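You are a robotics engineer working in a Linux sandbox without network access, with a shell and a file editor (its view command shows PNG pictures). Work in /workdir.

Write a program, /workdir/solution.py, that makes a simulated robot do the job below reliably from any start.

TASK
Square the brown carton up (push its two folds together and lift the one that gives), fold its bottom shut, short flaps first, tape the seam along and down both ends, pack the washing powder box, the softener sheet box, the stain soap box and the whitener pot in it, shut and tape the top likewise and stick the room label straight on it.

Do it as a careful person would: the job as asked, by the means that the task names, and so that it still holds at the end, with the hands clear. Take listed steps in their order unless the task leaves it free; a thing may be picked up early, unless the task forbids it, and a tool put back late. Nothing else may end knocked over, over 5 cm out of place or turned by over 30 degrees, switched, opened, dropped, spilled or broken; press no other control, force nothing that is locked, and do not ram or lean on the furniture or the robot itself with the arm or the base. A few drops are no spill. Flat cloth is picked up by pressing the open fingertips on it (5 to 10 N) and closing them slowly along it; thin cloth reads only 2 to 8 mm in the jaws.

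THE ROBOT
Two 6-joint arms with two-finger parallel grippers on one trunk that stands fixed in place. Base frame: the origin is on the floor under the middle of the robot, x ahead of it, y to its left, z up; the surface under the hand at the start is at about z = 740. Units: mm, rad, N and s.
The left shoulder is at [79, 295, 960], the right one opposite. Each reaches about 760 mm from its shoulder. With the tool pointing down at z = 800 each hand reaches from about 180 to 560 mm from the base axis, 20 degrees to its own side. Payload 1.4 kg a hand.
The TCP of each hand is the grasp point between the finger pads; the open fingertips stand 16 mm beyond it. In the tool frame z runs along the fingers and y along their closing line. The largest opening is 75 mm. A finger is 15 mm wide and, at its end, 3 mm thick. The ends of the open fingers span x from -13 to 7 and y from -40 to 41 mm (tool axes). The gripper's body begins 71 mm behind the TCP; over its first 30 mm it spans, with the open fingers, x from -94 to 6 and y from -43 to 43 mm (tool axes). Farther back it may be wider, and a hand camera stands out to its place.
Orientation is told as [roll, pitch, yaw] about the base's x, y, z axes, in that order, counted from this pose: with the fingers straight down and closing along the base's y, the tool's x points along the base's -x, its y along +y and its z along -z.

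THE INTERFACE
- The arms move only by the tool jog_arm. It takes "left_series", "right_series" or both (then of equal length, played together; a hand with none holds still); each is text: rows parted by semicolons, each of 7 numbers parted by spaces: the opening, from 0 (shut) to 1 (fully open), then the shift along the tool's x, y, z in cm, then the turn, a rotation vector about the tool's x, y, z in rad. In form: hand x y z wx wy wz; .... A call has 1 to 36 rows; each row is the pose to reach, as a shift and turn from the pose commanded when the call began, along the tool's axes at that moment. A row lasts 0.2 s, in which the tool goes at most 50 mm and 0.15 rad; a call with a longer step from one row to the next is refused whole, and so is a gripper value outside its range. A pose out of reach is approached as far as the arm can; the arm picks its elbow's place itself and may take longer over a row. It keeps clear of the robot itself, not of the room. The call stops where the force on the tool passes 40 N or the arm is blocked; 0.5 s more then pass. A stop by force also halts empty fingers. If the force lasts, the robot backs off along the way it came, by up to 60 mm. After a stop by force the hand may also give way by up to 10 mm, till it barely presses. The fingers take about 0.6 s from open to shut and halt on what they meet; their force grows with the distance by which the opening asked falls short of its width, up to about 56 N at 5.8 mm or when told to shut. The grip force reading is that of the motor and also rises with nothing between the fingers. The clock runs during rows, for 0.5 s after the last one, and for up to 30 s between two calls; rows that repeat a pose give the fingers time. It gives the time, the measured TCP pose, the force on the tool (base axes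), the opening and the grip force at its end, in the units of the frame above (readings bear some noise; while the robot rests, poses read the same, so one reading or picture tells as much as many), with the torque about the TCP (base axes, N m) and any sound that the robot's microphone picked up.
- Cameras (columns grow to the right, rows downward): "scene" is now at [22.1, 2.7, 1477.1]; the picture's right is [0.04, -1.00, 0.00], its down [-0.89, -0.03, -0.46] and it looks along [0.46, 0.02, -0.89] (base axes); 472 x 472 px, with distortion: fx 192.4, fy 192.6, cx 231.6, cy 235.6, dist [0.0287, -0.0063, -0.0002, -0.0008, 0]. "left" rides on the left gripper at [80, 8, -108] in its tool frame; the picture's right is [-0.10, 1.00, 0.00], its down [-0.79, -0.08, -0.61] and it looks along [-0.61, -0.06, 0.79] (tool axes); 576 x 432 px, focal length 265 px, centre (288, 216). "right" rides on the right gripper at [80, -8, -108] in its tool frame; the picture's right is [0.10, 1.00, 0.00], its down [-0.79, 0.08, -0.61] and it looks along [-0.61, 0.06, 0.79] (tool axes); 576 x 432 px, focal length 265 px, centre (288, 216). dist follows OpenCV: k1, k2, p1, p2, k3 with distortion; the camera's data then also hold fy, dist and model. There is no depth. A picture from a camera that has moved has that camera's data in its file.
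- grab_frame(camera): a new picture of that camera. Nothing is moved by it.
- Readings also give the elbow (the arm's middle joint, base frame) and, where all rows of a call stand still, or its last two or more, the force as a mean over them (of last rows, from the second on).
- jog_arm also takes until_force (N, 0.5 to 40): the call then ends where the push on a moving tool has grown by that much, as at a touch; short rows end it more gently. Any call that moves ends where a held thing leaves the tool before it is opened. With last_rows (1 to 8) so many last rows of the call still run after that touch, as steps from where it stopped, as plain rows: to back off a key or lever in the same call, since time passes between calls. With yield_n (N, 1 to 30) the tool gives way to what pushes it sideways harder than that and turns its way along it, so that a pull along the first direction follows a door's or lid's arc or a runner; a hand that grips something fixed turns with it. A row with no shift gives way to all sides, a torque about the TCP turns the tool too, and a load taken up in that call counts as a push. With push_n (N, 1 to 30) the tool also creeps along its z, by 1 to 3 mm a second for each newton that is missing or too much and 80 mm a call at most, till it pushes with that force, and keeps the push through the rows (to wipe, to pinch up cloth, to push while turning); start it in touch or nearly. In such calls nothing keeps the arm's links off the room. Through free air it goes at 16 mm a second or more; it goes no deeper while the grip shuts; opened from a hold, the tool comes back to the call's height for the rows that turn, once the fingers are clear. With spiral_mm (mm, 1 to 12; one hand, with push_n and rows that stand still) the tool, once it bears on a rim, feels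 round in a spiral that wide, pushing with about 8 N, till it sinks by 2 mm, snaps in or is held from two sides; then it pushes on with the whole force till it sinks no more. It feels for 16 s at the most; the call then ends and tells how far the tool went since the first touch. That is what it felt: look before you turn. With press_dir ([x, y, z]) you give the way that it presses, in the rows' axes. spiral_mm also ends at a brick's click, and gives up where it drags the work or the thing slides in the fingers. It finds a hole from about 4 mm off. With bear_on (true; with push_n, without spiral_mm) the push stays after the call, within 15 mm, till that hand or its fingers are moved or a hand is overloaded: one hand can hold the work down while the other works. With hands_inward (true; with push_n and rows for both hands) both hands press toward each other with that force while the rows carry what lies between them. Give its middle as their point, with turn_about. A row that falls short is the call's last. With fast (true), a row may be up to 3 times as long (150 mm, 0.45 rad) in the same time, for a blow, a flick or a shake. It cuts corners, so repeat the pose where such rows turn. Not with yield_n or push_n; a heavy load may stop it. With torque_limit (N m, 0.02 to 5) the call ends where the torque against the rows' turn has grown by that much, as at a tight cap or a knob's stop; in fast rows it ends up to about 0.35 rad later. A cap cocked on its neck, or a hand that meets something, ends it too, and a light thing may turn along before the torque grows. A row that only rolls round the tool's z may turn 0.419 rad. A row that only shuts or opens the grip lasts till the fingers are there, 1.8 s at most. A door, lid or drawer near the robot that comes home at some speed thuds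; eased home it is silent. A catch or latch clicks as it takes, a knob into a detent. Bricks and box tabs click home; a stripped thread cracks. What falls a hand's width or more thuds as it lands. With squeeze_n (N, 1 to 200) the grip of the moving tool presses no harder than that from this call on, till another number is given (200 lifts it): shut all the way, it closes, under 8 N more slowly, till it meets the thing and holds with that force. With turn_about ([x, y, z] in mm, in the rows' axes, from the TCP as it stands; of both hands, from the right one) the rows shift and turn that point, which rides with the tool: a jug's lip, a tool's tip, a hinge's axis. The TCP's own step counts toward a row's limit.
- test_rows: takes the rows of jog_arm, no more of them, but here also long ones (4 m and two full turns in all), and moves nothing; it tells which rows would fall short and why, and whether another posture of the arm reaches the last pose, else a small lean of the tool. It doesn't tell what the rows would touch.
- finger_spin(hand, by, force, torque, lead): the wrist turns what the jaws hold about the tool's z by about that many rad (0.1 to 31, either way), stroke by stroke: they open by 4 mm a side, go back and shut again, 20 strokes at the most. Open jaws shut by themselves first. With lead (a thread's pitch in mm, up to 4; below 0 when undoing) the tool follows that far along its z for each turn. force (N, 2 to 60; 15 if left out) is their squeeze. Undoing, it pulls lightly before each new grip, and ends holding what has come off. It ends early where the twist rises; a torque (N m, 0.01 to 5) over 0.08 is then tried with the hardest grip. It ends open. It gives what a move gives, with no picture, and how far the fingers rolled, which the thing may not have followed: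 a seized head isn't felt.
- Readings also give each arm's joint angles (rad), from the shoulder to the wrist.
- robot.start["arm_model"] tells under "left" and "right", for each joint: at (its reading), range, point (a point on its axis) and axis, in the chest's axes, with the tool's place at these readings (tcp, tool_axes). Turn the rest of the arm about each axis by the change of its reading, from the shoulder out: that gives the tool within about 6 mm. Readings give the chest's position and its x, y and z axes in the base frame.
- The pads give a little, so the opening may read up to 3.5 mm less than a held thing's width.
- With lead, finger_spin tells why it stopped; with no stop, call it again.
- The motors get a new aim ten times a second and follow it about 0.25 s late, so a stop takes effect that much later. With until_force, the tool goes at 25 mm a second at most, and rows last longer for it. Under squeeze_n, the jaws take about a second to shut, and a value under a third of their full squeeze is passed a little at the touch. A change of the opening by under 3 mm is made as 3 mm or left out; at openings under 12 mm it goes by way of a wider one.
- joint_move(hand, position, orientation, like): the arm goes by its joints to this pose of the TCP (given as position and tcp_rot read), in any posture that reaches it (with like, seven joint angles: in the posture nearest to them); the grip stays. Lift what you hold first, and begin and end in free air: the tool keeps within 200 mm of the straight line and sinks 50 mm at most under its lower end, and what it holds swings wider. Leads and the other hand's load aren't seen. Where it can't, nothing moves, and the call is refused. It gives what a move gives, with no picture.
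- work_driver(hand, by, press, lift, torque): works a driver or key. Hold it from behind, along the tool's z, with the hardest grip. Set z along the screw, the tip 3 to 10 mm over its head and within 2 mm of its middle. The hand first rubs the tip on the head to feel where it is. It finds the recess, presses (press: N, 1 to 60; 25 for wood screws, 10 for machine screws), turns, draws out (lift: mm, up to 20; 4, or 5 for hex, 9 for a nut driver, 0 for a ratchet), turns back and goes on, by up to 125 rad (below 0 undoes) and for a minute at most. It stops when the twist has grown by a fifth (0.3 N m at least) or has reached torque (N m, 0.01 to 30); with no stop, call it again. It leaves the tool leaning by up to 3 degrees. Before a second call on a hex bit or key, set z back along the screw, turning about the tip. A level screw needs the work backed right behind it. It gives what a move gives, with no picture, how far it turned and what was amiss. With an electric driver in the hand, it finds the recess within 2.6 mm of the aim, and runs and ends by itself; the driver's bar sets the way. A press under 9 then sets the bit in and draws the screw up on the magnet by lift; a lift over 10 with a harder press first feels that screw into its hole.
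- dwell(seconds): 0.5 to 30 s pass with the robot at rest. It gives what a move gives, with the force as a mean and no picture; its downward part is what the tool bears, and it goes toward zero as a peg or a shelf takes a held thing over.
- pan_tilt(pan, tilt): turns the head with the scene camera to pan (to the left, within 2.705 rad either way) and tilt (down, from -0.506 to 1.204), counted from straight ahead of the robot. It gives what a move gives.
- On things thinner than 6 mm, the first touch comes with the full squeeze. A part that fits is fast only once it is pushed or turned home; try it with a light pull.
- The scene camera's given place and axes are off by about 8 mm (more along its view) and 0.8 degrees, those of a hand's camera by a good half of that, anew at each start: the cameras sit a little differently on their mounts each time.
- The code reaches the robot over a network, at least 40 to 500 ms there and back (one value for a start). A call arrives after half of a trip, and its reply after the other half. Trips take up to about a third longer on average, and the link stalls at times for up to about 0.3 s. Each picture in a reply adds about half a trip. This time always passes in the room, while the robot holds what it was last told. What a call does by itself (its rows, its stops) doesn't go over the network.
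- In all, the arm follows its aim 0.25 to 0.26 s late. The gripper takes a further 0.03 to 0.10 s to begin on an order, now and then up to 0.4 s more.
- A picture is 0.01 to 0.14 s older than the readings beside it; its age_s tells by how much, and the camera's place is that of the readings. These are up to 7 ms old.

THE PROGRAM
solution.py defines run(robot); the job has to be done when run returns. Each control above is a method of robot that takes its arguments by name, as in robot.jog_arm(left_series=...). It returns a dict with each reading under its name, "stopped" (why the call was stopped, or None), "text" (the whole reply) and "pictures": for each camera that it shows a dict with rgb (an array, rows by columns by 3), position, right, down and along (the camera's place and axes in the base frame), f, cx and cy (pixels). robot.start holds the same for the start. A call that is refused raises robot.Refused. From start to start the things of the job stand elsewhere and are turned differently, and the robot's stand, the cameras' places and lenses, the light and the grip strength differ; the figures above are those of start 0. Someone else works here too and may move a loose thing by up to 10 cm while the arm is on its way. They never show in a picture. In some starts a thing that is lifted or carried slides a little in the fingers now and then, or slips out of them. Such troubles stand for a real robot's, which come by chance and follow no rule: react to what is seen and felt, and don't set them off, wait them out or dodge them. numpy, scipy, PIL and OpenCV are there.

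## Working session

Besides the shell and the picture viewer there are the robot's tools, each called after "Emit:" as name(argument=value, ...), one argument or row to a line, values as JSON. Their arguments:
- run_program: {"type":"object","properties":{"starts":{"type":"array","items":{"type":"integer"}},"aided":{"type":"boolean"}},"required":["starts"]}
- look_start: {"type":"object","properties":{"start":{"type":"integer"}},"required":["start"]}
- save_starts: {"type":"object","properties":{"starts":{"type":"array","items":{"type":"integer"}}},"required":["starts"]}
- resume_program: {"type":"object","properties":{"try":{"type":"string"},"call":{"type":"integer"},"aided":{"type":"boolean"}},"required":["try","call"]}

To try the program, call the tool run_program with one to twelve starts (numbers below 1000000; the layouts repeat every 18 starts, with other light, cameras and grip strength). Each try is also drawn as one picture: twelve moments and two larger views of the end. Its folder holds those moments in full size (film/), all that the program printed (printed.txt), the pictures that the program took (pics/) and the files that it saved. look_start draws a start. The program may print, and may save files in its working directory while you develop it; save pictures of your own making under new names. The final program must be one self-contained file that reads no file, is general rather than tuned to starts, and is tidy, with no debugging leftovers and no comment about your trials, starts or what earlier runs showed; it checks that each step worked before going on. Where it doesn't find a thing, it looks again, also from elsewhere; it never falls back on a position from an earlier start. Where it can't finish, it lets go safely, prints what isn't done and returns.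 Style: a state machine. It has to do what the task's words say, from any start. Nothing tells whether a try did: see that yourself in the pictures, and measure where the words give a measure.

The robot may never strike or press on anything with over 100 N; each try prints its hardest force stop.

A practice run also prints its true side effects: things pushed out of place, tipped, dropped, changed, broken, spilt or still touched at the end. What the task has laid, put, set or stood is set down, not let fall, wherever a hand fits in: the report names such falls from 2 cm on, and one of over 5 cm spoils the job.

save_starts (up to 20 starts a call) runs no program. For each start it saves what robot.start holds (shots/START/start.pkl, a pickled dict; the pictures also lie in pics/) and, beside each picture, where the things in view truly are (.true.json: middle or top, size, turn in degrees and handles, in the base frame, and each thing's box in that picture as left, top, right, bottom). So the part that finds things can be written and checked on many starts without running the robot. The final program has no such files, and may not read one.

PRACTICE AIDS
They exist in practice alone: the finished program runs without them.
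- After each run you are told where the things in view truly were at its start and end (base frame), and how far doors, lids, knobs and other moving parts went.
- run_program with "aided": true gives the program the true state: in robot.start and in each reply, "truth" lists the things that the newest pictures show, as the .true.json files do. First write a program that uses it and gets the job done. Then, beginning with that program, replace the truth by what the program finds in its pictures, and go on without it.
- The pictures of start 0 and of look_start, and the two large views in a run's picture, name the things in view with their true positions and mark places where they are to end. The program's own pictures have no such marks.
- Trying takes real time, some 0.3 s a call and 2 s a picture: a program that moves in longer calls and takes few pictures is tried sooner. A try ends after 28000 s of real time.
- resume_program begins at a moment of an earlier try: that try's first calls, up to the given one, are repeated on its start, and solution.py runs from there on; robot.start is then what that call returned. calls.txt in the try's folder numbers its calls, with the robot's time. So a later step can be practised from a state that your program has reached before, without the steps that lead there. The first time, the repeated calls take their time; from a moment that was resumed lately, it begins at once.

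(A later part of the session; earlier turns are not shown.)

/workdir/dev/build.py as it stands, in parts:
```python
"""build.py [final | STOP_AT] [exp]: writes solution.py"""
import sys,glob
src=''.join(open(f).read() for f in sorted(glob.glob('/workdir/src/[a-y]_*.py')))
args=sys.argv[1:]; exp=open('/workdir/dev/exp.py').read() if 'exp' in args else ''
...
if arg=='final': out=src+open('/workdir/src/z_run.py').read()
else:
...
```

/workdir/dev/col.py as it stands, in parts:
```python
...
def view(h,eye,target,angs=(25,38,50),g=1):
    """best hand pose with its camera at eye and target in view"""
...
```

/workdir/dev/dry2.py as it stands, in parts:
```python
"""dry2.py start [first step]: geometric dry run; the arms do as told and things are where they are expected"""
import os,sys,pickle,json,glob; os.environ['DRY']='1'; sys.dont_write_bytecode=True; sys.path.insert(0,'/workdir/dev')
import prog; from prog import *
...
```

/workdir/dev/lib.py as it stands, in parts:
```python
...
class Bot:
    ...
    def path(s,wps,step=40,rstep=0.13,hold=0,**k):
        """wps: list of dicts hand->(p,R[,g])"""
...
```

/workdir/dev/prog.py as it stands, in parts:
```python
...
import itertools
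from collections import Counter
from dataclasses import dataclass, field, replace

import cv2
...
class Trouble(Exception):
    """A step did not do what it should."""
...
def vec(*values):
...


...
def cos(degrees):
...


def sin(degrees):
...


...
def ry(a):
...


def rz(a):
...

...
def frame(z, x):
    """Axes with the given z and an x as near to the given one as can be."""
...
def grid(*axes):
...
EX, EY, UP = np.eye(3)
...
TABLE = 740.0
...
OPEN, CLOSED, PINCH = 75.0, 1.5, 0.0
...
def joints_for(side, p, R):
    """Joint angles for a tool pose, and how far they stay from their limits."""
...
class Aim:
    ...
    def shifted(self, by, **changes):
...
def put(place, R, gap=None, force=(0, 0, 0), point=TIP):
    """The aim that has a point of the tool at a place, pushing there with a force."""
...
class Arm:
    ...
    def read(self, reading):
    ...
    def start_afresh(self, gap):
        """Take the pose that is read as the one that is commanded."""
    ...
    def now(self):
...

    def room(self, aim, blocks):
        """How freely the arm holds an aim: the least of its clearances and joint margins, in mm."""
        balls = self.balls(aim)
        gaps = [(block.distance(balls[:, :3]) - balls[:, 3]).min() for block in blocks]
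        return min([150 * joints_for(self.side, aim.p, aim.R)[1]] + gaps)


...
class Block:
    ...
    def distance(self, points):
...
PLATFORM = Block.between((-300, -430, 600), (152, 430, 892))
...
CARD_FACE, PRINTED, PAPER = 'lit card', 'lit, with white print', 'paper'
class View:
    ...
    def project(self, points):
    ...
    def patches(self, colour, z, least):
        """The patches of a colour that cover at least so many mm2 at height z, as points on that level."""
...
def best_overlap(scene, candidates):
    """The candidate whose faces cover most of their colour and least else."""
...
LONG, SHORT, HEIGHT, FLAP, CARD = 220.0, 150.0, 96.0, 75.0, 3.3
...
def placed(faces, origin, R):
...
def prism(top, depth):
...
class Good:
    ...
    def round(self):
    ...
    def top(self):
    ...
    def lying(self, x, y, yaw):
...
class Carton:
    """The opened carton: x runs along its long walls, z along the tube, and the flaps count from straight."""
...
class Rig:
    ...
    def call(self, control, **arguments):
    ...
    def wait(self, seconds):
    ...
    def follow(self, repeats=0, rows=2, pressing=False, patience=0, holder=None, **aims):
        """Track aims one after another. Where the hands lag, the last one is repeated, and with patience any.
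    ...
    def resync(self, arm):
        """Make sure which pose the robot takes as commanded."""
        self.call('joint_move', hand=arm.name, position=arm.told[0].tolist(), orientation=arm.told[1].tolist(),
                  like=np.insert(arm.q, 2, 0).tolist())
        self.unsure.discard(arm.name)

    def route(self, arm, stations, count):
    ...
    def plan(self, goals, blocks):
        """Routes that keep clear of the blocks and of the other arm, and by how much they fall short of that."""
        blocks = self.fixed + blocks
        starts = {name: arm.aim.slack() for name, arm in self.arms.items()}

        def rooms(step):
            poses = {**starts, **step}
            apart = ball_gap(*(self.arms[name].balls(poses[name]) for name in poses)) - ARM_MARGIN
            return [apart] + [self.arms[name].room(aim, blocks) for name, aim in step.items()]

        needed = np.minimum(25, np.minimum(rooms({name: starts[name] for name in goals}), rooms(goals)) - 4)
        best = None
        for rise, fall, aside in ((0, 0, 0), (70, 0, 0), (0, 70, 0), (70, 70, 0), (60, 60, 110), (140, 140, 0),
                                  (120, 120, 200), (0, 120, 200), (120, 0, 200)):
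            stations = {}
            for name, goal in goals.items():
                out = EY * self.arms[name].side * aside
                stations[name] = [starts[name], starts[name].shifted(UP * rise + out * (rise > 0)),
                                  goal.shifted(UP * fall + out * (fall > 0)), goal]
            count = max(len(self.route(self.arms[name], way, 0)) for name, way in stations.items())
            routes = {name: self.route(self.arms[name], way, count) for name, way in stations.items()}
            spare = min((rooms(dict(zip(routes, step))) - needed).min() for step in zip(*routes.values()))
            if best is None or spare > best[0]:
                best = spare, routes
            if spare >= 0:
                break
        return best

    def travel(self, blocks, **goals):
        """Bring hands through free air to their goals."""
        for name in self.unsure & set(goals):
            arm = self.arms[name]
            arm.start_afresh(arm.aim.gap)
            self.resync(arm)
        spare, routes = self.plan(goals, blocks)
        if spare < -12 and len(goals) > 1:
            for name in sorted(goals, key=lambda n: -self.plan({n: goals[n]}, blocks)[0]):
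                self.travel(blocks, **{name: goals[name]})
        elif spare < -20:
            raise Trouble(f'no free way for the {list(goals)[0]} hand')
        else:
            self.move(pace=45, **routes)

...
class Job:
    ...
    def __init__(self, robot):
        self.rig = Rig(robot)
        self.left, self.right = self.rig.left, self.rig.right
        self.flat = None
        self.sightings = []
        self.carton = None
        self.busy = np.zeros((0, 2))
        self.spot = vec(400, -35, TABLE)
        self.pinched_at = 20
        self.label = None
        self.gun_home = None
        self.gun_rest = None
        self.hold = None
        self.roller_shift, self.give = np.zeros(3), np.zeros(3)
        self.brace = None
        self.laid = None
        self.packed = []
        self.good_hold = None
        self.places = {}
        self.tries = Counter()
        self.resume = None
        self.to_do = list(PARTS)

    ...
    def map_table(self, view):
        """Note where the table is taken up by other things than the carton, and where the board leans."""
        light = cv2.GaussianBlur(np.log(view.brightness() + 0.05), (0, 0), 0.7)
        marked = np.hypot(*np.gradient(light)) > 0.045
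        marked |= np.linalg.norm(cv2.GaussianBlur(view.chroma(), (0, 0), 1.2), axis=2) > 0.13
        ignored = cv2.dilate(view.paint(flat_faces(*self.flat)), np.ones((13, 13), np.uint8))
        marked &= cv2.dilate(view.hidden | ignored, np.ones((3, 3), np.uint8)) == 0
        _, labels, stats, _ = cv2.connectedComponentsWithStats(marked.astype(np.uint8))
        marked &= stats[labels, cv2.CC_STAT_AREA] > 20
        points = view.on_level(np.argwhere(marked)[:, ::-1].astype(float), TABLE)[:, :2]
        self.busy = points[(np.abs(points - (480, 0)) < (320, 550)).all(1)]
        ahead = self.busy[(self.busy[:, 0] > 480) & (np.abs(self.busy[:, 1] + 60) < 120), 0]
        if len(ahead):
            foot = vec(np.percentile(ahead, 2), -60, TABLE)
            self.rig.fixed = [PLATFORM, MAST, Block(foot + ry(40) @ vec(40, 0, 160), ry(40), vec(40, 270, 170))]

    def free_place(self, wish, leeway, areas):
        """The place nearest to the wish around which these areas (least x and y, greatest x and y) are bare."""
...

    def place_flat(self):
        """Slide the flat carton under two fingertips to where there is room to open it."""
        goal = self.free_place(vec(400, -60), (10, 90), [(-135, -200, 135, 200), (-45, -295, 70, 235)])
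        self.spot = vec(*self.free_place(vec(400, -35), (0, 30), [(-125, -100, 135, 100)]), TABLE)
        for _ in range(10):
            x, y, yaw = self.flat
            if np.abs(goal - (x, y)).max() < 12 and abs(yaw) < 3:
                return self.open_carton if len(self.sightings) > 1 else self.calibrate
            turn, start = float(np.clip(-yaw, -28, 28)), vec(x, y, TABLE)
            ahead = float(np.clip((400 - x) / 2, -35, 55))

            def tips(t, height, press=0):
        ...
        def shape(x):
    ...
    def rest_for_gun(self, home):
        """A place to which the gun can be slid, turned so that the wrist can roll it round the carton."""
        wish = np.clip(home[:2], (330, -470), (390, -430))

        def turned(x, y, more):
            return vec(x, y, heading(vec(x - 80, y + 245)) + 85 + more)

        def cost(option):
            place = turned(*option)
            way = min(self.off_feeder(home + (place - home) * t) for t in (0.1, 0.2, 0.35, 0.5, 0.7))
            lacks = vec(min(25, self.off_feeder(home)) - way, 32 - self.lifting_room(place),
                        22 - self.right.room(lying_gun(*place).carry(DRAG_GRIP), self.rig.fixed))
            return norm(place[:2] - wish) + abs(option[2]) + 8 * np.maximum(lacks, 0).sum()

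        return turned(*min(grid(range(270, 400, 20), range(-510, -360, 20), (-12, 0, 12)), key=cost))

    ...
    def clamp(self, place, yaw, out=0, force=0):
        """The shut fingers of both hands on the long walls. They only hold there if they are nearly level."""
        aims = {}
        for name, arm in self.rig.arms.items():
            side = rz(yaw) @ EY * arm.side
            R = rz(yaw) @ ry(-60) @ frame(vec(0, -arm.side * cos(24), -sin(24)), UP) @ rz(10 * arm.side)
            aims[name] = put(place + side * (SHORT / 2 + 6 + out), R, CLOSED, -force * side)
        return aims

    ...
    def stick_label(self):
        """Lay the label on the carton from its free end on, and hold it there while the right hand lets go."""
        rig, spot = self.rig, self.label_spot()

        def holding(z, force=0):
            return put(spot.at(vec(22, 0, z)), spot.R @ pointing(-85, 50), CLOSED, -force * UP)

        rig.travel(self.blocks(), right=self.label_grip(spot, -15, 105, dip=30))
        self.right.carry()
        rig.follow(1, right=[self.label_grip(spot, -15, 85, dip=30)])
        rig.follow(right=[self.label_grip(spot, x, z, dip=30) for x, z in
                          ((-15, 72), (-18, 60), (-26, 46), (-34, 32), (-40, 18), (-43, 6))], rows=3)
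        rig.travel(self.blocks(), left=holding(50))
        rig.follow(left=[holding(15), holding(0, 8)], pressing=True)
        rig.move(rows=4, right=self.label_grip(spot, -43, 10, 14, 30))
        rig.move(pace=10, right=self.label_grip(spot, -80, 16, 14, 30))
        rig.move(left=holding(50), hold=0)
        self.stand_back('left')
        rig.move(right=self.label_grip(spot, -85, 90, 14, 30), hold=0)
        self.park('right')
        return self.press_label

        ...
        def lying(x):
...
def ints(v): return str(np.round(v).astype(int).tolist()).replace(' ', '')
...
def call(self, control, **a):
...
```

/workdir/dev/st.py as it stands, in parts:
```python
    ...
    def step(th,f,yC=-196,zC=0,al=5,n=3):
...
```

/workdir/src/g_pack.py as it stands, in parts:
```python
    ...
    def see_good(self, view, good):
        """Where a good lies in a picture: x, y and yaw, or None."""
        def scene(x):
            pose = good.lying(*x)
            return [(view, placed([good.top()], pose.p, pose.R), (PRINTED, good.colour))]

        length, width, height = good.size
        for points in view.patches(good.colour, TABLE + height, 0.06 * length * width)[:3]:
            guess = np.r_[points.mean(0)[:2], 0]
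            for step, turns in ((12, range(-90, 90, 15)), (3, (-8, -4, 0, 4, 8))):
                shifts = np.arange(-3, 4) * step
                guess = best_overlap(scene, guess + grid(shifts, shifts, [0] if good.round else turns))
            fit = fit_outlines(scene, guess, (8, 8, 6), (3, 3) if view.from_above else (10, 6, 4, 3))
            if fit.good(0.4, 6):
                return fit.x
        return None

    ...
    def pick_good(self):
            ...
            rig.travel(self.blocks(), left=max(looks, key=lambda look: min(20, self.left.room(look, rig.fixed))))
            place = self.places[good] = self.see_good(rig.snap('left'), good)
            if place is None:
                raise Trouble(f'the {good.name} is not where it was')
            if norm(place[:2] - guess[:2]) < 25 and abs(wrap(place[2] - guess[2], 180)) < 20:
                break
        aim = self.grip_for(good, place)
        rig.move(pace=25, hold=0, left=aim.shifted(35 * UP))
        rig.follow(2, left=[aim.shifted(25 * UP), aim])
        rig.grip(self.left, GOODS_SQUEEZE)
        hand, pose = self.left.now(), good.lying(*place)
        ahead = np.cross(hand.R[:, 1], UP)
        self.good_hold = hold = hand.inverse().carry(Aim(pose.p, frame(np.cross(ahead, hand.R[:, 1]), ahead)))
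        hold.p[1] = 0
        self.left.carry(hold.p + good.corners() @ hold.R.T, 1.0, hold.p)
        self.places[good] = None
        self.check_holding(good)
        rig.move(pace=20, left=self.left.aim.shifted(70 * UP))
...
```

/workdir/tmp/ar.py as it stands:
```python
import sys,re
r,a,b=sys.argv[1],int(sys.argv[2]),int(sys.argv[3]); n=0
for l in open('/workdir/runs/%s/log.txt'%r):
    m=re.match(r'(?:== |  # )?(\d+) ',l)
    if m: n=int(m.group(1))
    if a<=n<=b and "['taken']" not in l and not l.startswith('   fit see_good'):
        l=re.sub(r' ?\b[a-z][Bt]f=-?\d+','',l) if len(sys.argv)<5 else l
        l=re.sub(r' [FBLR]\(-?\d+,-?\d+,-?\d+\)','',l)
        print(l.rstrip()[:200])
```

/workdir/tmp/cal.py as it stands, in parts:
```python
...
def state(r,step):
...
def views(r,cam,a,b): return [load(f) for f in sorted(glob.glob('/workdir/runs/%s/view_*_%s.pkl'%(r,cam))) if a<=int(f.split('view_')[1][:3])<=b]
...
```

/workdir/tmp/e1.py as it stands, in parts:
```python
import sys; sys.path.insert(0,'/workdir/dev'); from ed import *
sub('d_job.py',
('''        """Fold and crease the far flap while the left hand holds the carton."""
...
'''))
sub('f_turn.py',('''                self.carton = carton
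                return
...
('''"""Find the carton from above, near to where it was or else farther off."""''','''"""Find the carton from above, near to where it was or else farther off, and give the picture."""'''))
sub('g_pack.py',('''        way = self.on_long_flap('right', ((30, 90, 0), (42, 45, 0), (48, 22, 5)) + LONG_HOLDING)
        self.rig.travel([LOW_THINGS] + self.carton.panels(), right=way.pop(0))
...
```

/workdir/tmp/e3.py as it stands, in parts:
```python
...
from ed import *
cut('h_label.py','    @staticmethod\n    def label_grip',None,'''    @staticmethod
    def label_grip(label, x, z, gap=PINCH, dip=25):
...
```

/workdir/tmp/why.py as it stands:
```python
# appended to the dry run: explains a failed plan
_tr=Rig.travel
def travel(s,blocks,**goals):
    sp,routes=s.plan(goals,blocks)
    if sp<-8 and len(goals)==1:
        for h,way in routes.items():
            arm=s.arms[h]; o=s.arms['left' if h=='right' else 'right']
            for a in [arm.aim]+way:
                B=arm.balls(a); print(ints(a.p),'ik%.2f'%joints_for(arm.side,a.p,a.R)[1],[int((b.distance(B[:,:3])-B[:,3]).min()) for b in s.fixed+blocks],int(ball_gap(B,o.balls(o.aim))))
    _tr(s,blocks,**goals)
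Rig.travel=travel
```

View /workdir/tmp/o2.png

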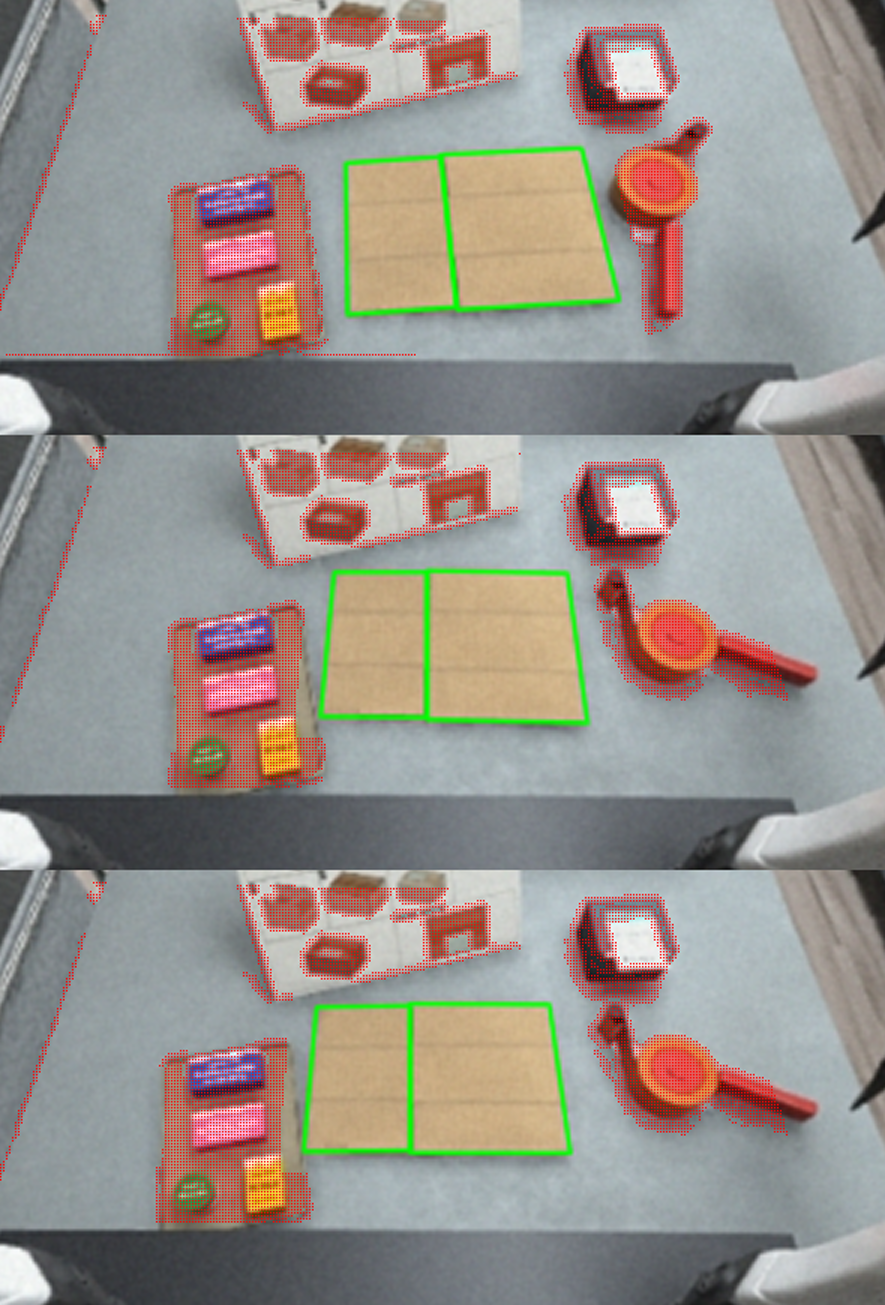

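```bash
cd /workdir && cat runs/133_start36/marks.txt | tr ' ' '\n' | grep -A8 "^tip_over" | head -9 | tr '\n' ' '; echo; n=$(tr ' ' '\n' < runs/133_start36/marks.txt | grep tip_over | head -1 | cut -d@ -f2); python tmp/ar.py 133_start36 $n $((n+42)) | cut -c1-200; for s in 36 37 38 39 41 43 45 47 48 49 51 52; do awk '/^== .* tip_over/{f=1} f&&/seen/{print FILENAME, $0; exit}' runs/133_start$s/log.txt | cut -c6-80; done
```

```text
tip_over@313 back_off@316 check_turn@320 back_off@321 tip_over@325 check_turn@346 turn_upright@347 bend_near_flap_out@354 pick_good@371 
313 let_go_of:1607 r[322,-476,843] e[2,0,-1] r0 w60 F4 mid(379,-54,864) lw=87
== 313 after_taping clock 573
== 313 tip_over clock 573
   fit see_carto:1339 [ 4.  -3.9  2.1 -0. ] 88 / 145 mid(379,-54,864) y-175 t90 lw=87
   seen [387.1 -49.2 863. ] yaw 6.2 corner 91.6 [90,90,90,90]
316 tip_over:1910 l[316,85,927] e[-1,0,-4] r1 w2 F4 r[345,-196,927] e[-2,-1,-4] r1 w2 F3 mid(380,-54,864) y-175 t90 lw=87
316 tip_over:1911 l[316,85,927] e[-1,0,-4] r1 w2 F4 r[345,-196,927] e[-2,-1,-4] r1 w2 F3 mid(380,-54,864) y-175 t90 lw=87
== 316 back_off clock 582
317 draw_back:2317 l[314,85,926] e[-1,0,-2] r1 w2 F5 r[342,-196,925] e[-4,1,-3] r1 w2 F4 mid(380,-54,864) y-175 t90 lw=87
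318 draw_back:2326 r[346,-197,1056] e[1,-1,-2] r0 w2 F4 mid(380,-54,864) y-175 t90 lw=87
319 draw_back:2326 l[314,85,1061] e[-2,0,3] r1 w2 F3 mid(380,-54,864) y-175 t90 lw=87
== 320 check_turn clock 593
   fit see_carto:1339 [-27.  -10.5   6.3   0. ] 60 / 107 mid(380,-54,864) y-175 t90 lw=87
   seen [403.  -45.5 853.3] yaw 3.3 corner 90.0 [0,0,0,0]
   fit see_carto:1339 [-30.8 -12.7   4.9  -0. ] 57 / 79 mid(380,-54,864) y-175 t90 lw=87
   seen [389.2 -47.7 792. ] yaw 4.9 corner 90.0 [0,0,0,0]
== 321 back_off clock 593
322 draw_back:2317 l[371,255,941] e[-2,1,-2] r1 w2 F8 r[373,-326,941] e[0,-1,-2] r1 w2 F7 mid(380,-54,864) y-175 t90 lw=87
323 draw_back:2326 r[374,-327,1042] e[1,-1,-1] r1 w2 F9 mid(380,-54,864) y-175 t90 lw=87
324 draw_back:2326 l[374,256,1042] e[1,1,-1] r1 w2 F9 mid(380,-54,864) y-175 t90 lw=87
== 325 tip_over clock 601
   fit see_carto:1339 [-4.  -0.5 -0.4 -0. ] 97 / 144 mid(379,-54,864) y-175 t90 lw=87
   seen [385.2 -48.2 863. ] yaw 4.5 corner 90.0 [90,90,90,90]
328 tip_over:1910 l[317,89,926] e[-2,1,-5] r1 w2 F5 r[339,-194,927] e[-2,0,-4] r1 w2 F3 mid(380,-54,864) y-175 t90 lw=87
329 tip_over:1911 l[314,60,839] e[-7,1,-22] r8 w2 F5 r[331,-162,859] e[-8,1,-2] r2 w2 F4 mid(380,-54,864) y-175 t90 lw=87
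330 tip_over:1912 l[318,40,841] e[-5,2,-20] r6 w2 F3 r[334,-144,859] e[-4,0,-2] r1 w2 F5 mid(380,-54,864) y-175 t90 lw=87
331 tip_over:1912 l[324,39,867] e[-2,2,-6] r2 w2 F6 r[341,-144,861] e[1,-1,-1] r0 w2 F4 mid(380,-54,864) y-175 t90 lw=87
332 tip_over:1915 l[327,28,868] e[1,1,-2] r2 w3 F12 r[334,-135,860] e[-3,-2,-1] r1 w2 F9 mid(381,-50,864) y-176 t90 lw=87
333 tip_over:1915 l[325,29,896] e[1,2,1] r1 w2 F8 r[343,-134,890] e[4,-1,-3] r1 w2 F6 mid(382,-45,882) y-172 t90 lw=87
334 tip_over:1915 l[324,29,921] e[1,3,-1] r1 w2 F7 r[340,-134,922] e[5,-1,-1] r1 w2 F7 mid(375,-47,899) y-173 t87 lw=87
335 tip_over:1915 l[325,28,943] e[2,1,1] r1 w2 F8 r[336,-134,938] e[2,-1,-4] r1 w2 F5 mid(365,-49,905) y-173 t90 lw=87
336 tip_over:1915 l[324,28,959] e[1,1,-2] r1 w2 F8 r[336,-134,960] e[2,-1,-4] r1 w2 F6 mid(326,-54,902) y-171 t90 lw=87
337 tip_over:1915 l[328,45,959] e[5,1,-3] r2 w2 F7 r[309,-116,962] e[-5,0,-3] r1 w2 F8 mid(316,-36,903) y175 t90 lw=87
338 tip_over:1915 l[292,47,950] e[0,2,-5] r2 w2 F9 r[290,-117,952] e[1,-1,-3] r1 w2 F9 mid(288,-35,894) y-178 t90 lw=87
339 tip_over:1915 l[308,46,941] e[-1,1,-5] r2 w2 F9 r[303,-117,940] e[1,-1,-5] r2 w2 F8 mid(303,-34,884) y-175 t91 lw=87
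340 tip_over:1915 l[343,46,942] e[1,2,-3] r1 w2 F8 r[336,-116,942] e[2,-1,-2] r1 w2 F8 mid(338,-35,885) y-178 t91 lw=87
341 tip_over:1915 l[375,46,935] e[2,2,-1] r1 w2 F8 r[365,-116,931] e[1,-1,-4] r2 w2 F8 mid(364,-33,876) y-169 t92 lw=87
342 tip_over:1915 l[406,46,922] e[3,2,0] r1 w2 F7 r[395,-115,921] e[0,0,-3] r2 w2 F8 mid(386,-33,864) y-160 t92 lw=87
343 tip_over:1915 l[430,46,911] e[0,2,7] r1 w2 F9 r[426,-116,910] e[3,0,3] r1 w2 F10 mid(407,-33,854) y-77 t93 lw=87
344 tip_over:1917 l[432,49,909] e[-1,-1,1] r1 w2 F4 r[425,-122,909] e[1,-1,1] r1 w2 F5 mid(407,-34,853) y-90 t93 lw=87
345 tip_over:1918 l[439,117,916] e[3,1,-3] r1 w2 F5 r[426,-188,917] e[6,-2,-1] r2 w2 F5 mid(407,-34,853) y-90 t93 lw=87
== 346 check_turn clock 638
   fit see_carto:1339 [-16.4  -0.5   4.5   0. ] 56 / 88 lw=87
   seen [413.6 -35.5 853.3] yaw 1.5 corner 90.0 [0,0,0,0]
== 347 turn_upright clock 638
349 take_uppe:1352 r[253,-16,996] e[0,-1,-5] r1 w60 F5 lw=87
350 take_uppe:1353 r[322,-14,966] e[-1,-1,-7] r1 w60 F6 lw=87
351 pinch_fla:1365 r[328,-8,990] e[5,5,17] r4 w3 F3 lw=87
352 swing_up:1381 r[536,-29,914] e[1,-4,-4] r1 w3 F11 lw=87
353 turn_upri:1949 r[529,-22,888] e[-2,2,4] r1 w3 F9 lw=87
   fit see_carto:1339 [-7.7  5.9 -0.4  0. ] 63 / 75 mid(405,-16,790) y-17 t90 lw=87
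   seen [412.3 -14.1 792. ] yaw -15.4 corner 90.0 [0,0,0,0]
== 354 bend_near_flap_out clock 659
355 bend_near:1967 l[356,39,945] e[4,-7,0] r2 w2 F12 mid(406,-15,790) y-17 t90 lw=87
133_start36/log.txt    seen [387.1 -49.2 863. ] yaw 6.2 corner 91.6 [90,90,
133_start37/log.txt    seen [393.3 -43.4 863. ] yaw -2.2 corner 90.3 [90,90
133_start38/log.txt    seen [392.8 -42.5 863. ] yaw 5.4 corner 88.5 [90,90,
133_start39/log.txt    seen [387.9 -40.  863. ] yaw -2.8 corner 90.1 [90,90
133_start41/log.txt    seen [387.9 -33.7 863. ] yaw 0.3 corner 88.1 [90,90,
133_start43/log.txt    seen [394.4 -45.9 863. ] yaw 4.8 corner 92.5 [90,90,
133_start45/log.txt    seen [392.8 -39.8 863. ] yaw -1.7 corner 86.8 [90,90
133_start47/log.txt    seen [387.6 -35.9 863. ] yaw 1.1 corner 88.0 [90,90,
133_start48/log.txt    seen [396.1 -36.9 863. ] yaw 2.0 corner 88.8 [90,90,
133_start49/log.txt    seen [393.7 -39.1 863. ] yaw 1.2 corner 88.6 [90,90,
133_start51/log.txt    seen [383.8 -38.9 863. ] yaw 1.4 corner 89.6 [90,90,
133_start52/log.txt    seen [387.8 -32.5 863. ] yaw 2.5 corner 89.2 [90,90,
```

```bash
cd /workdir && cat > tmp/cl.py <<'EOF'
import sys; sys.path.insert(0,'/workdir/tmp'); from cal import *
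n,st,rg=state('133_start36','tip_over')
def clamp(arm,place,yaw,out,pitch,dip=24,roll=10,k=1):
    side = rz(yaw) @ EY * arm.side
    R = rz(yaw*k) @ ry(-pitch) @ frame(vec(0, -arm.side * cos(dip), -sin(dip)), UP) @ rz(roll * arm.side)
    return put(place + side * (SHORT / 2 + 6 + out), R, CLOSED)
for x,y,yaw in ((387,-49,6),(375,-55,8),(390,-35,0),(378,-20,-6),(385,-15,5)):
  C=Carton(vec(x,y,STANDING),rz(yaw)); s=C.at(-55,0,-2); o=[]
  for pitch,k in ((60,1),(50,1),(40,1),(30,1),(70,1),(60,0),(45,0)):
    o.append('p%d k%d '%(pitch,k)+'/'.join('%.2f,%d'%(min(joints_for(a.side,m.p,m.R)[1] for m in M),min(a.room(m,[PLATFORM,MAST,TABLE_TOP]) for m in M)) for a in (rg['left'],rg['right']) for M in [[clamp(a,s,yaw,out,pitch,k=k) for out in (30,0)]]))
  print(x,y,yaw,' | '.join(o))
m=clamp(rg['left'],Carton(vec(387,-49,STANDING),rz(6)).at(-55,0,-2),6,30,60); print(joints_for(1,m.p,m.R)[0].round(2).tolist())
EOF
python tmp/cl.py
```

```text
387 -49 6 p60 k1 -0.16,-24/0.19,27 | p50 k1 0.03,4/0.23,35 | p40 k1 0.15,21/0.28,42 | p30 k1 0.05,7/0.33,49 | p70 k1 -0.35,-52/0.14,20 | p60 k0 -0.01,-2/0.24,35 | p45 k0 0.26,39/0.28,42
375 -55 8 p60 k1 -0.30,-44/0.17,25 | p50 k1 -0.11,-16/0.23,34 | p40 k1 0.07,10/0.28,42 | p30 k1 -0.02,-2/0.33,48 | p70 k1 -0.48,-71/0.11,16 | p60 k0 -0.09,-14/0.22,30 | p45 k0 0.19,28/0.27,40
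390 -35 0 p60 k1 0.05,7/0.28,33 | p50 k1 0.25,37/0.30,45 | p40 k1 0.31,46/0.32,47 | p30 k1 0.25,38/0.34,50 | p70 k1 -0.15,-22/-0.01,-1 | p60 k0 0.05,7/0.28,33 | p45 k0 0.34,51/0.31,46
378 -20 -6 p60 k1 0.26,38/-0.13,-20 | p50 k1 0.36,53/0.11,16 | p40 k1 0.36,54/0.23,34 | p30 k1 0.37,55/0.27,40 | p70 k1 0.01,1/-0.37,-55 | p60 k0 0.07,10/0.08,11 | p45 k0 0.37,55/0.30,45
385 -15 5 p60 k1 -0.12,-17/0.27,39 | p50 k1 0.08,12/0.29,42 | p40 k1 0.26,38/0.31,46 | p30 k1 0.19,27/0.33,50 | p70 k1 -0.31,-47/0.11,16 | p60 k0 0.02,2/0.21,31 | p45 k0 0.32,48/0.35,51
[0.29, 0.74, 2.82, -1.7, 0.78, 1.67]
```

```bash
cd /workdir && cat > tmp/e2.py <<'EOF'
import sys; sys.path.insert(0,'/workdir/dev'); from ed import *
sub('a_core.py',('''    def room(self, aim, blocks):
        """How freely the arm holds an aim: the least of its clearances and joint margins, in mm."""
        balls = self.balls(aim)
        gaps = [(block.distance(balls[:, :3]) - balls[:, 3]).min() for block in blocks]
        return min([150 * joints_for(self.side, aim.p, aim.R)[1]] + gaps)
''','''    def clearances(self, aim, blocks):
        """How freely the arm holds an aim: its joints' margin and its distance from each block, in mm."""
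        balls = self.balls(aim)
        gaps = [(block.distance(balls[:, :3]) - balls[:, 3]).min() for block in blocks]
        return vec(150 * joints_for(self.side, aim.p, aim.R)[1], *gaps)

    def room(self, aim, blocks=()):
        return self.clearances(aim, blocks).min()
'''))
sub('c_rig.py',('''        blocks = self.fixed + blocks
        starts''','''        blocks = self.fixed + blocks
        weights = [1] + [0.65 if block is PLATFORM else 1 for block in blocks]
        starts'''),
('''            return [apart] + [self.arms[name].room(aim, blocks) for name, aim in step.items()]
''','''            return np.hstack([apart] + [self.arms[name].clearances(aim, blocks) * weights for name, aim in step.items()])
'''),
('''        """Make sure which pose the robot takes as commanded."""
        self.call('joint_move', hand=arm.name, position=arm.told[0].tolist(), orientation=arm.told[1].tolist(),
                  like=np.insert(arm.q, 2, 0).tolist())
        self.unsure.discard(arm.name)
''','''        """Make sure which pose the robot takes as commanded. Near to its own body, that has to wait."""
        arm.start_afresh(arm.aim.gap)
        with suppress(Trouble):
            self.call('joint_move', hand=arm.name, position=arm.told[0].tolist(), orientation=arm.told[1].tolist(),
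                      like=np.insert(arm.q, 2, 0).tolist())
            self.unsure.discard(arm.name)
'''),
('''            arm = self.arms[name]
            arm.start_afresh(arm.aim.gap)
            self.resync(arm)
''','''            self.resync(self.arms[name])
'''))
sub('a_core.py',('from collections import Counter\n','from collections import Counter\nfrom contextlib import suppress\n'))
sub('f_turn.py',('''            R = rz(yaw) @ ry(-60) @ frame(vec(0, -arm.side * cos(24), -sin(24)), UP) @ rz(10 * arm.side)
            aims[name] = put(place + side * (SHORT / 2 + 6 + out), R, CLOSED, -force * side)
''','''            R = frame(vec(0, -arm.side * cos(24), -sin(24)), UP) @ rz(10 * arm.side)
            options = [put(place + side * (SHORT / 2 + 6 + out), rz(turn) @ ry(-lean) @ R, CLOSED, -force * side)
                       for turn, lean in ((yaw, 60), (0, 60), (0, 53), (0, 45))]
            aims[name] = max(options, key=lambda aim: min(3, arm.room(aim)))
'''))
sub('h_label.py',('''        rig.follow(left=[holding(15), holding(0, 8)], pressing=True)''','''        rig.follow(left=[holding(20), holding(9, 1), holding(3, 3), holding(0, 7)], rows=3, pressing=True)'''))
sub('d_job.py',('''        self.busy = np.zeros((0, 2))
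''','''        self.marked, self.busy = False, np.zeros((0, 2))
'''),
('''        """Note where the table is taken up by other things than the carton, and where the board leans."""
''','''        """Note where the table is taken up by other things than the carton, and where the board leans.

        What lies close to the carton's left cannot be told from its edge, so it is kept from the last time.
        """
'''),
('''        marked &= stats[labels, cv2.CC_STAT_AREA] > 20
''','''        marked &= stats[labels, cv2.CC_STAT_AREA] > 20
        marked |= self.marked & (ignored > 0) & (np.arange(marked.shape[1]) < view.project(vec(*self.flat[:2], TABLE)[None])[0, 0])
        self.marked = marked
'''),
('''    def place_flat(self):
        """Slide the flat carton under two fingertips to where there is room to open it."""
        goal = self.free_place(vec(400, -60), (10, 90), [(-135, -200, 135, 200), (-45, -295, 70, 235)])
''','''    def opening_place(self, right_room=280):
        """Where the flat carton lies free, with room for the hands at its folds."""
        return self.free_place(vec(400, -60), (10, 90),
                               [(-135, -min(200, right_room), 135, 200), (-45, -right_room, 70, 235)])

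    def place_flat(self):
        """Slide the flat carton under two fingertips to where there is room to open it."""
        goal = self.opening_place()
'''))
sub('e_tape.py',('''        wish = np.clip(home[:2], (330, -470), (390, -430))
''','''        wish = np.clip(home[:2], (330, -490), (390, np.clip(self.opening_place(0)[1] - 380, -490, -430)))
'''))
EOF
cp dev/prog.py tmp/prog_old.py; for s in 0 1 2 3 4 5 6 12; do python dev/dry2.py $s 2>&1 | grep "plan\|TODO\|: " | sed 's/get_ready@.*end@/end@/' | tr -s ' ' | tr '\n' ';' | cut -c1-400 & done > tmp/before.txt; wait; cat tmp/before.txt; python tmp/e2.py; grep -n "def project" -A12 src/b_see.py | head -16
```

```text
 plan take_uppe:1352 ['right'] spare -2;end@604 clock 1140 real 66 TODO 0;
 plan take_uppe:1352 ['right'] spare -2;end@605 clock 1155 real 66 TODO 0;
 plan take_uppe:1352 ['right'] spare -2;end@608 clock 1163 real 67 TODO 0;
 plan take_uppe:1352 ['right'] spare -2;end@607 clock 1157 real 67 TODO 0;
 plan take_uppe:1352 ['right'] spare -2;end@609 clock 1170 real 67 TODO 0;
 plan take_uppe:1352 ['right'] spare -2;end@606 clock 1172 real 67 TODO 0;
 plan take_uppe:1352 ['right'] spare -2;end@606 clock 1154 real 68 TODO 0;
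 plan take_uppe:1352 ['right'] spare -2;end@609 clock 1167 real 68 TODO 0;
37:    def project(self, points):
38-        local = (np.atleast_2d(points) - self.position) @ self.axes
39-        x, y = (local[:, :2] / np.maximum(local[:, 2:], 5)).T
40-        if self.dist.any():
41-            k1, k2, p1, p2, _ = self.dist
42-            r2 = np.minimum(x * x + y * y, 4)
43-            gain = 1 + k1 * r2 + k2 * r2 * r2
44-            x, y = (x * gain + 2 * p1 * x * y + p2 * (r2 + 2 * x * x),
45-                    y * gain + p1 * (r2 + 2 * y * y) + 2 * p2 * x * y)
46-        return self.middle + self.focal * np.column_stack([x, y])
47-
48-    def on_level(self, pixels, z):
49-        """Where the rays through these pixels meet the height z."""
```

View /workdir/tmp/o.png

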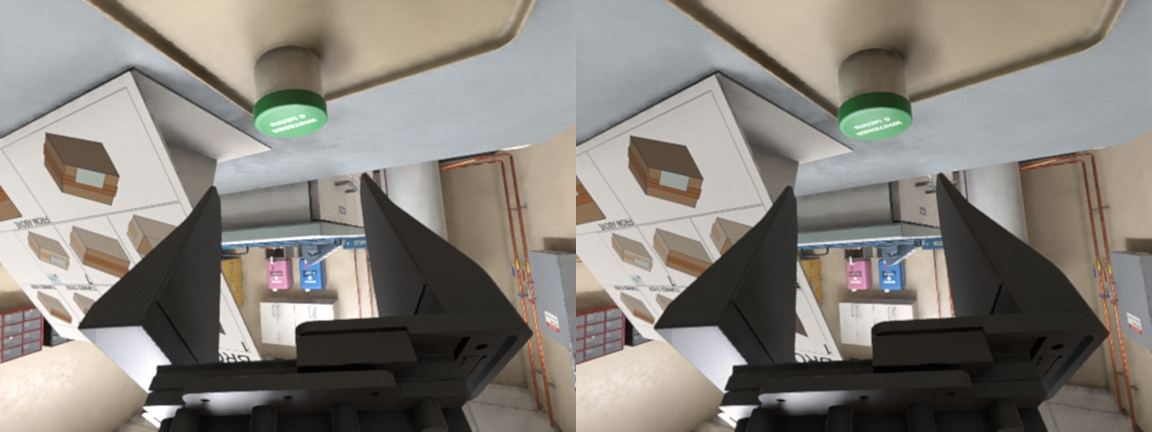

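```bash
cd /workdir && sed -n 86,213p src/b_see.py
```

```text
    def light(self, points):
        return float(np.median(self.sample(self.brightness(), self.project(points))))

    def likeness(self, colour, slack):
        chroma, strength = self.chroma(), norm(colour)
        along = chroma @ vec(*colour) / strength
        across = np.abs(chroma @ vec(-colour[1], colour[0])) / strength
        share = np.clip(along / strength, 0, 1) * np.clip(2 - across / (0.04 + slack * np.abs(along)), 0, 1)
        return share * np.clip(6.5 - 3 * along / strength, 0, 1) if colour == BROWN else share

    def share(self, colour):
        """How much of a colour each pixel has, from 0 to about 1."""
        if colour not in self.shares:
            if colour == CARD_FACE:
                share = self.share(BROWN) * np.minimum(self.brightness(), 1)
            elif colour == PAPER:
                share = np.clip((self.rgb[..., 2] / self.white[2] - 0.65) / 0.7, 0, 1)
            elif colour[0] == PRINTED:
                share, light = self.likeness(colour[1], 0.4), (self.rgb / self.white).max(2)
                share = share * np.clip(2.5 * light / np.percentile(np.r_[light[share > 0.8], 1], 70) - 1, 0, 1)
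                share = np.clip(np.maximum(1.3 * share, (self.brightness() - 1.05) / 0.35), 0, 1)
            else:
                share = self.likeness(colour, 0.25)
            self.shares[colour] = share.astype(np.float32)
        return self.shares[colour]

    def patches(self, colour, z, least):
        """The patches of a colour that cover at least so many mm2 at height z, as points on that level."""
        mask = ((self.share(colour) > 0.6) & (self.hidden == 0)).astype(np.uint8)
        count, labels, stats, _ = cv2.connectedComponentsWithStats(mask, connectivity=4)
        found = []
        for label in np.nonzero(stats[1:, cv2.CC_STAT_AREA] >= 12)[0] + 1:
            points = self.on_level(np.argwhere(labels == label)[:, ::-1].astype(float), z)
            middle = points.mean(0)
            area = cv2.contourArea(cv2.convexHull(points[:, :2].astype(np.float32)))
            if area >= least and 120 < middle[0] < 800 and abs(middle[1]) < 650:
                found.append((area, points))
        return [points for _, points in sorted(found, key=lambda item: -item[0])]


def table_grey(views):
    """The colour that the bare table has in these pictures of one camera."""
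    colours = np.vstack([view.table_colours() for view in views])
    colours = colours[(colours.mean(1) > 80) & (colours.mean(1) < 225)]
    chroma = np.log(colours[:, ::2] + 1) - np.log(colours[:, 1:2] + 1)
    centre = vec(-0.06, 0.03)
    for radius in (0.2, 0.15, 0.08, 0.05, 0.04):
        near = np.linalg.norm(chroma - centre, axis=1) < radius
        centre = chroma[near].mean(0)
    return np.median(colours[near], axis=0)


class Edges:
    """Points on the outline of some faces, each paired with the nearest edge of a colour in the picture."""

    def __init__(self, view, faces, colour, reach):
        corners = view.project(np.vstack(faces))
        spots, first = [], 0
        for face in faces:
            for i in range(len(face)):
                a, b = first + i, first + (i + 1) % len(face)
                count = int(np.clip(norm(corners[b] - corners[a]) / 6, 1, 20))
                spots += [(a, b, (k + 0.5) / count) for k in range(count)]
            first += len(face)
        a, b, t = np.array(spots).T
        self.a, self.b, self.t = a.astype(int), b.astype(int), t[:, None]
        pixels = self.pixels(view, faces)
        normal = (corners[self.b] - corners[self.a])[:, ::-1] * (1, -1)
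        normal /= np.linalg.norm(normal, axis=1, keepdims=True) + 1e-9
        painted = view.paint(faces)
        ahead, behind = (view.sample(painted, pixels + s * normal, 1) for s in (2, -2))
        normal *= np.sign(behind - ahead)[:, None]
        keep = (np.minimum(ahead, behind) < 0.05) & (np.maximum(ahead, behind) > 0.5)
        keep &= view.sample(view.hidden, pixels, 1) < 0.01
        self.expected = int(keep.sum())

        steps = np.arange(-reach - 2, reach + 2.1, 0.5)
        lines = pixels[:, None] + steps[:, None] * normal[:, None]
        fall = -2 * gaussian_filter1d(view.sample(view.share(colour), lines), 2, axis=1, order=1)
        fall[view.sample(view.hidden, lines + 2 * normal[:, None], 1) > 0.01] = 0
        best = 3 + (fall * np.exp(-0.5 * (steps / reach) ** 2))[:, 3:-3].argmax(1)
        before, peak, after = (fall[np.arange(len(best)), best + k] for k in (-1, 0, 1))
        keep &= (peak > 0.07) & (peak >= before) & (peak >= after) & (before * after > 0)
        offset = steps[best] + 0.25 * (before - after) / np.minimum(before - 2 * peak + after, -1e-9)
        self.a, self.b, self.t, self.normal = self.a[keep], self.b[keep], self.t[keep], normal[keep]
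        self.found = (pixels + offset[:, None] * normal)[keep]

    def pixels(self, view, faces):
        corners = np.vstack(faces)
        return view.project(corners[self.a] * (1 - self.t) + corners[self.b] * self.t)

    def misses(self, view, faces):
        return ((self.pixels(view, faces) - self.found) * self.normal).sum(1)


@dataclass
class Fit:
    x: np.ndarray
    matched: int
    expected: int

    def good(self, share=0.6, least=25):
        return self.matched >= max(least, share * self.expected)


def fit_outlines(scene, guess, spread, reaches, also=None):
    """Fit parameters x so that the outlines of scene(x), a list of (view, faces, colour), lie on the edges seen.

    spread is how far x may be from the guess, reaches are the search widths (px) of the rounds, and also(x)
    may give further misses.
    """
    guess, spread = np.asarray(guess, float), np.asarray(spread, float)
    x = guess.copy()
    for reach in reaches:
        edges = [Edges(*item, reach) for item in scene(x)]

        def misses(values):
            parts = [e.misses(view, faces) for e, (view, faces, _) in zip(edges, scene(values))]
            return np.concatenate(parts + ([also(values)] if also else []))

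        now = misses(x)
        slopes = np.column_stack([(misses(x + step) - now) * 100 for step in np.diag(spread) / 100])
        step, noise = np.zeros(len(x)), max(1.2, reach / 4)
        for _ in range(6):
            weights = 1 / (1 + ((now + slopes @ step) / noise) ** 2) / noise ** 2
            step = -np.linalg.solve(slopes.T @ (weights[:, None] * slopes) + np.eye(len(x)),
                                    slopes.T @ (weights * now) + (x - guess) / spread)
        x = x + step * spread
```

```bash
cd /workdir && cat > tmp/pot.py <<'EOF'
import sys; sys.path.insert(0,'/workdir/tmp'); from cal import *
good=GOODS[3]
def see(view,mode,d=10):
    def scene(x):
        pose = good.lying(*x)
        A=(view, placed([good.top()], pose.p, pose.R), (PRINTED, good.colour)); B=(view, placed(prism(good.top(),d), pose.p, pose.R), good.colour)
        return {'A':[A],'B':[B],'C':[A,B]}[mode]
    length, width, height = good.size
    for points in view.patches(good.colour, TABLE + height, 0.06 * length * width)[:1]:
        guess = np.r_[points.mean(0)[:2], 0]
        for step in (12,3):
            shifts = np.arange(-3, 4) * step
            guess = best_overlap(scene, guess + grid(shifts, shifts, [0]))
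        return prog._fit(scene, guess, (8, 8, 6), (3, 3) if view.from_above else (10, 6, 4, 3))
for r in sorted(glob.glob('/workdir/runs/133_*')):
    L=open(r+'/log.txt').read().split('\n'); r=r.split('/')[-1]; n=0
    for i,l in enumerate(L):
        m=re.match(r'  # (\d+)',l)
        if m: n=int(m.group(1))
        if l.startswith('   good whit'):
            for v in (views(r,'left',n,n) or views(r,'scene',n,n)[:int(r[-1]) in (1,3)]):
                t=[t for t in v.truth if t['name']==good.name][0]['centre']; o=[]
                for mode in 'ABC':
                    f=see(v,mode); o.append('%s %s %d/%d'%(mode,ints(f.x[:2]-t[:2]),f.matched,f.expected) if f else '-')
                print(r[-2:],n,'S' if v.from_above else 'h',t[:2],' | '.join(o))
EOF
python tmp/pot.py 2>&1 | grep -v "^$" | head -40
```

```text
36 438 h [265.0, 277.0] A [3,4] 18/24 | B [5,2] 42/66 | C [4,4] 59/92
37 405 h [643.0, 346.0] A [5,-8] 10/24 | B [10,-11] 42/62 | C [10,-11] 49/86
38 423 h [247.0, 247.0] A [15,4] 11/24 | B [59,-31] 2/44 | C [14,0] 41/90
39 583 h [223.0, 273.0] A [-9,2] 22/24 | B [-9,2] 82/84 | C [-9,2] 100/108
41 334 S [704.0, 261.0] A [-7,-4] 24/24 | B [-6,-4] 74/82 | C [-6,-4] 97/108
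41 371 S [705.0, 261.0] A [-8,-4] 22/24 | B [-6,-4] 78/80 | C [-7,-4] 95/106
41 414 h [705.0, 261.0] A [-21,3] 9/26 | B [-5,-1] 36/70 | C [-5,-1] 34/90
41 424 S [705.0, 261.0] A [-8,-5] 23/24 | B [-6,-4] 72/82 | C [-7,-4] 97/106
41 426 h [705.0, 261.0] A [-14,3] 3/24 | B [-3,0] 40/70 | C [-4,0] 44/92
41 436 S [705.0, 261.0] A [-8,-4] 23/24 | B [-6,-4] 74/84 | C [-7,-4] 85/106
41 438 h [705.0, 261.0] A [-7,1] 17/24 | B [-3,-1] 38/68 | C [-3,-1] 44/92
43 359 S [470.0, 174.0] A [-6,9] 22/24 | B [-5,9] 78/88 | C [-5,9] 97/110
43 416 S [470.0, 174.0] A [-7,9] 23/24 | B [-6,9] 78/88 | C [-6,9] 93/112
43 438 h [470.0, 174.0] A [-15,17] 15/24 | B [-10,14] 36/66 | C [-13,16] 35/90
45 445 h [407.0, 309.0] A [-9,9] 20/24 | B [-7,8] 30/64 | C [-9,8] 62/88
47 408 h [518.0, 457.0] A [-11,1] 20/24 | B [-9,1] 40/64 | C [-10,1] 56/88
48 429 h [396.0, 364.0] A [-10,5] 13/24 | B [-8,5] 34/62 | C [-10,5] 38/88
49 401 h [485.0, 363.0] A [-8,0] 22/24 | B [-6,0] 40/62 | C [-7,0] 62/92
49 422 h [488.0, 363.0] A [-7,1] 20/24 | B [-6,1] 44/64 | C [-7,1] 65/92
51 332 S [593.0, 267.0] A [5,-3] 24/24 | B [8,-1] 78/90 | C [7,-1] 90/100
51 378 S [593.0, 267.0] A [5,-3] 23/24 | B [9,-1] 76/88 | C [7,-1] 82/98
51 404 h [593.0, 267.0] A [-3,7] 16/24 | B [2,5] 44/64 | C [1,6] 62/86
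52 409 h [472.0, 385.0] A [3,-2] 19/24 | B [5,-2] 44/66 | C [3,-2] 55/86
```

```bash
cd /workdir && cat runs/133_*/log.txt | grep -A1 "fit see_good" | grep -v "^--" | paste - - | grep -v "good whit" | sed -E 's/.*\] ([0-9]+) \/ ([0-9]+) .*good ([a-z]+).*/\1 \2 \3/' | awk '$2>0 && $1/$2<0.62' | tr '\n' ';'; cat > tmp/e3.py <<'EOF'
import sys; sys.path.insert(0,'/workdir/dev'); from ed import *
sub('g_pack.py',('''            return [(view, placed([good.top()], pose.p, pose.R), (PRINTED, good.colour))]
''','''            top, lid = (placed(faces, pose.p, pose.R) for faces in ([good.top()], prism(good.top(), 10)))
            return [(view, top, (PRINTED, good.colour))] + [(view, lid, good.colour)] * good.round
'''),
('fit.good(0.4, 6)','fit.good(0.3 if good.round else 0.4, 6)'),
('''        rig.follow(2, left=[aim.shifted(25 * UP), aim])
''','''        rig.follow(left=[aim.shifted(25 * UP), aim])
        if self.left.now().p[2] > aim.p[2] + 13:
            raise Trouble(f'a finger came down on the {good.name}')
        rig.follow(1, left=[aim])
'''))
sub('d_job.py',('''        marked |= self.marked & (ignored > 0) & (np.arange(marked.shape[1]) < view.project(vec(*self.flat[:2], TABLE)[None])[0, 0])
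        self.marked = marked
''','''        on_the_left = np.arange(marked.shape[1]) < view.project(vec(*self.flat[:2], TABLE))[0, 0]
        self.marked = marked = marked | self.marked & (ignored > 0) & on_the_left
'''))
EOF
python tmp/e3.py; python dev/build.py; for s in 0 1 2 3 4 5 6 12; do python dev/dry2.py $s 2>&1 | grep "plan\|TODO\|: \|Error" | sed 's/get_ready@.*end@/end@/' | tr -s ' ' | tr '\n' ';' | cut -c1-600 & done > tmp/after.txt; wait; echo; cat tmp/after.txt
```

```text
4 8 wash;5 10 wash;
 plan take_uppe:1367 ['right'] spare -2; plan fold_left:2189 ['left'] spare -3;end@614 clock 1176 real 67 TODO 0;
 plan take_uppe:1367 ['right'] spare -2; plan fold_left:2189 ['left'] spare -3;end@612 clock 1184 real 68 TODO 0;
 plan take_uppe:1367 ['right'] spare -2; plan pick_good:2076 ['left'] spare -0; plan fold_left:2189 ['left'] spare -3;end@610 clock 1157 real 67 TODO 0;
 plan take_uppe:1367 ['right'] spare -2; plan fold_left:2189 ['left'] spare -3;end@612 clock 1166 real 69 TODO 0;
 plan take_uppe:1367 ['right'] spare -2; plan fold_left:2189 ['left'] spare -3;end@613 clock 1170 real 68 TODO 0;
 plan take_uppe:1367 ['right'] spare -2; plan fold_left:2189 ['left'] spare -3;end@616 clock 1184 real 69 TODO 0;
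 plan take_uppe:1367 ['right'] spare -2; plan stow_good:2119 ['left'] spare -10; plan fold_left:2189 ['left'] spare -3;end@614 clock 1173 real 69 TODO 0;
 plan take_uppe:1367 ['right'] spare -2; plan stow_good:2119 ['left'] spare -5; plan stow_good:2119 ['left'] spare -23;stow_good: no free way for the left hand; plan fold_left:2189 ['left'] spare -3;end@621 clock 1188 real 71 TODO 0;awk: cmd. line:1: (FILENAME=- FNR=18) fatal: division by zero attempted
```

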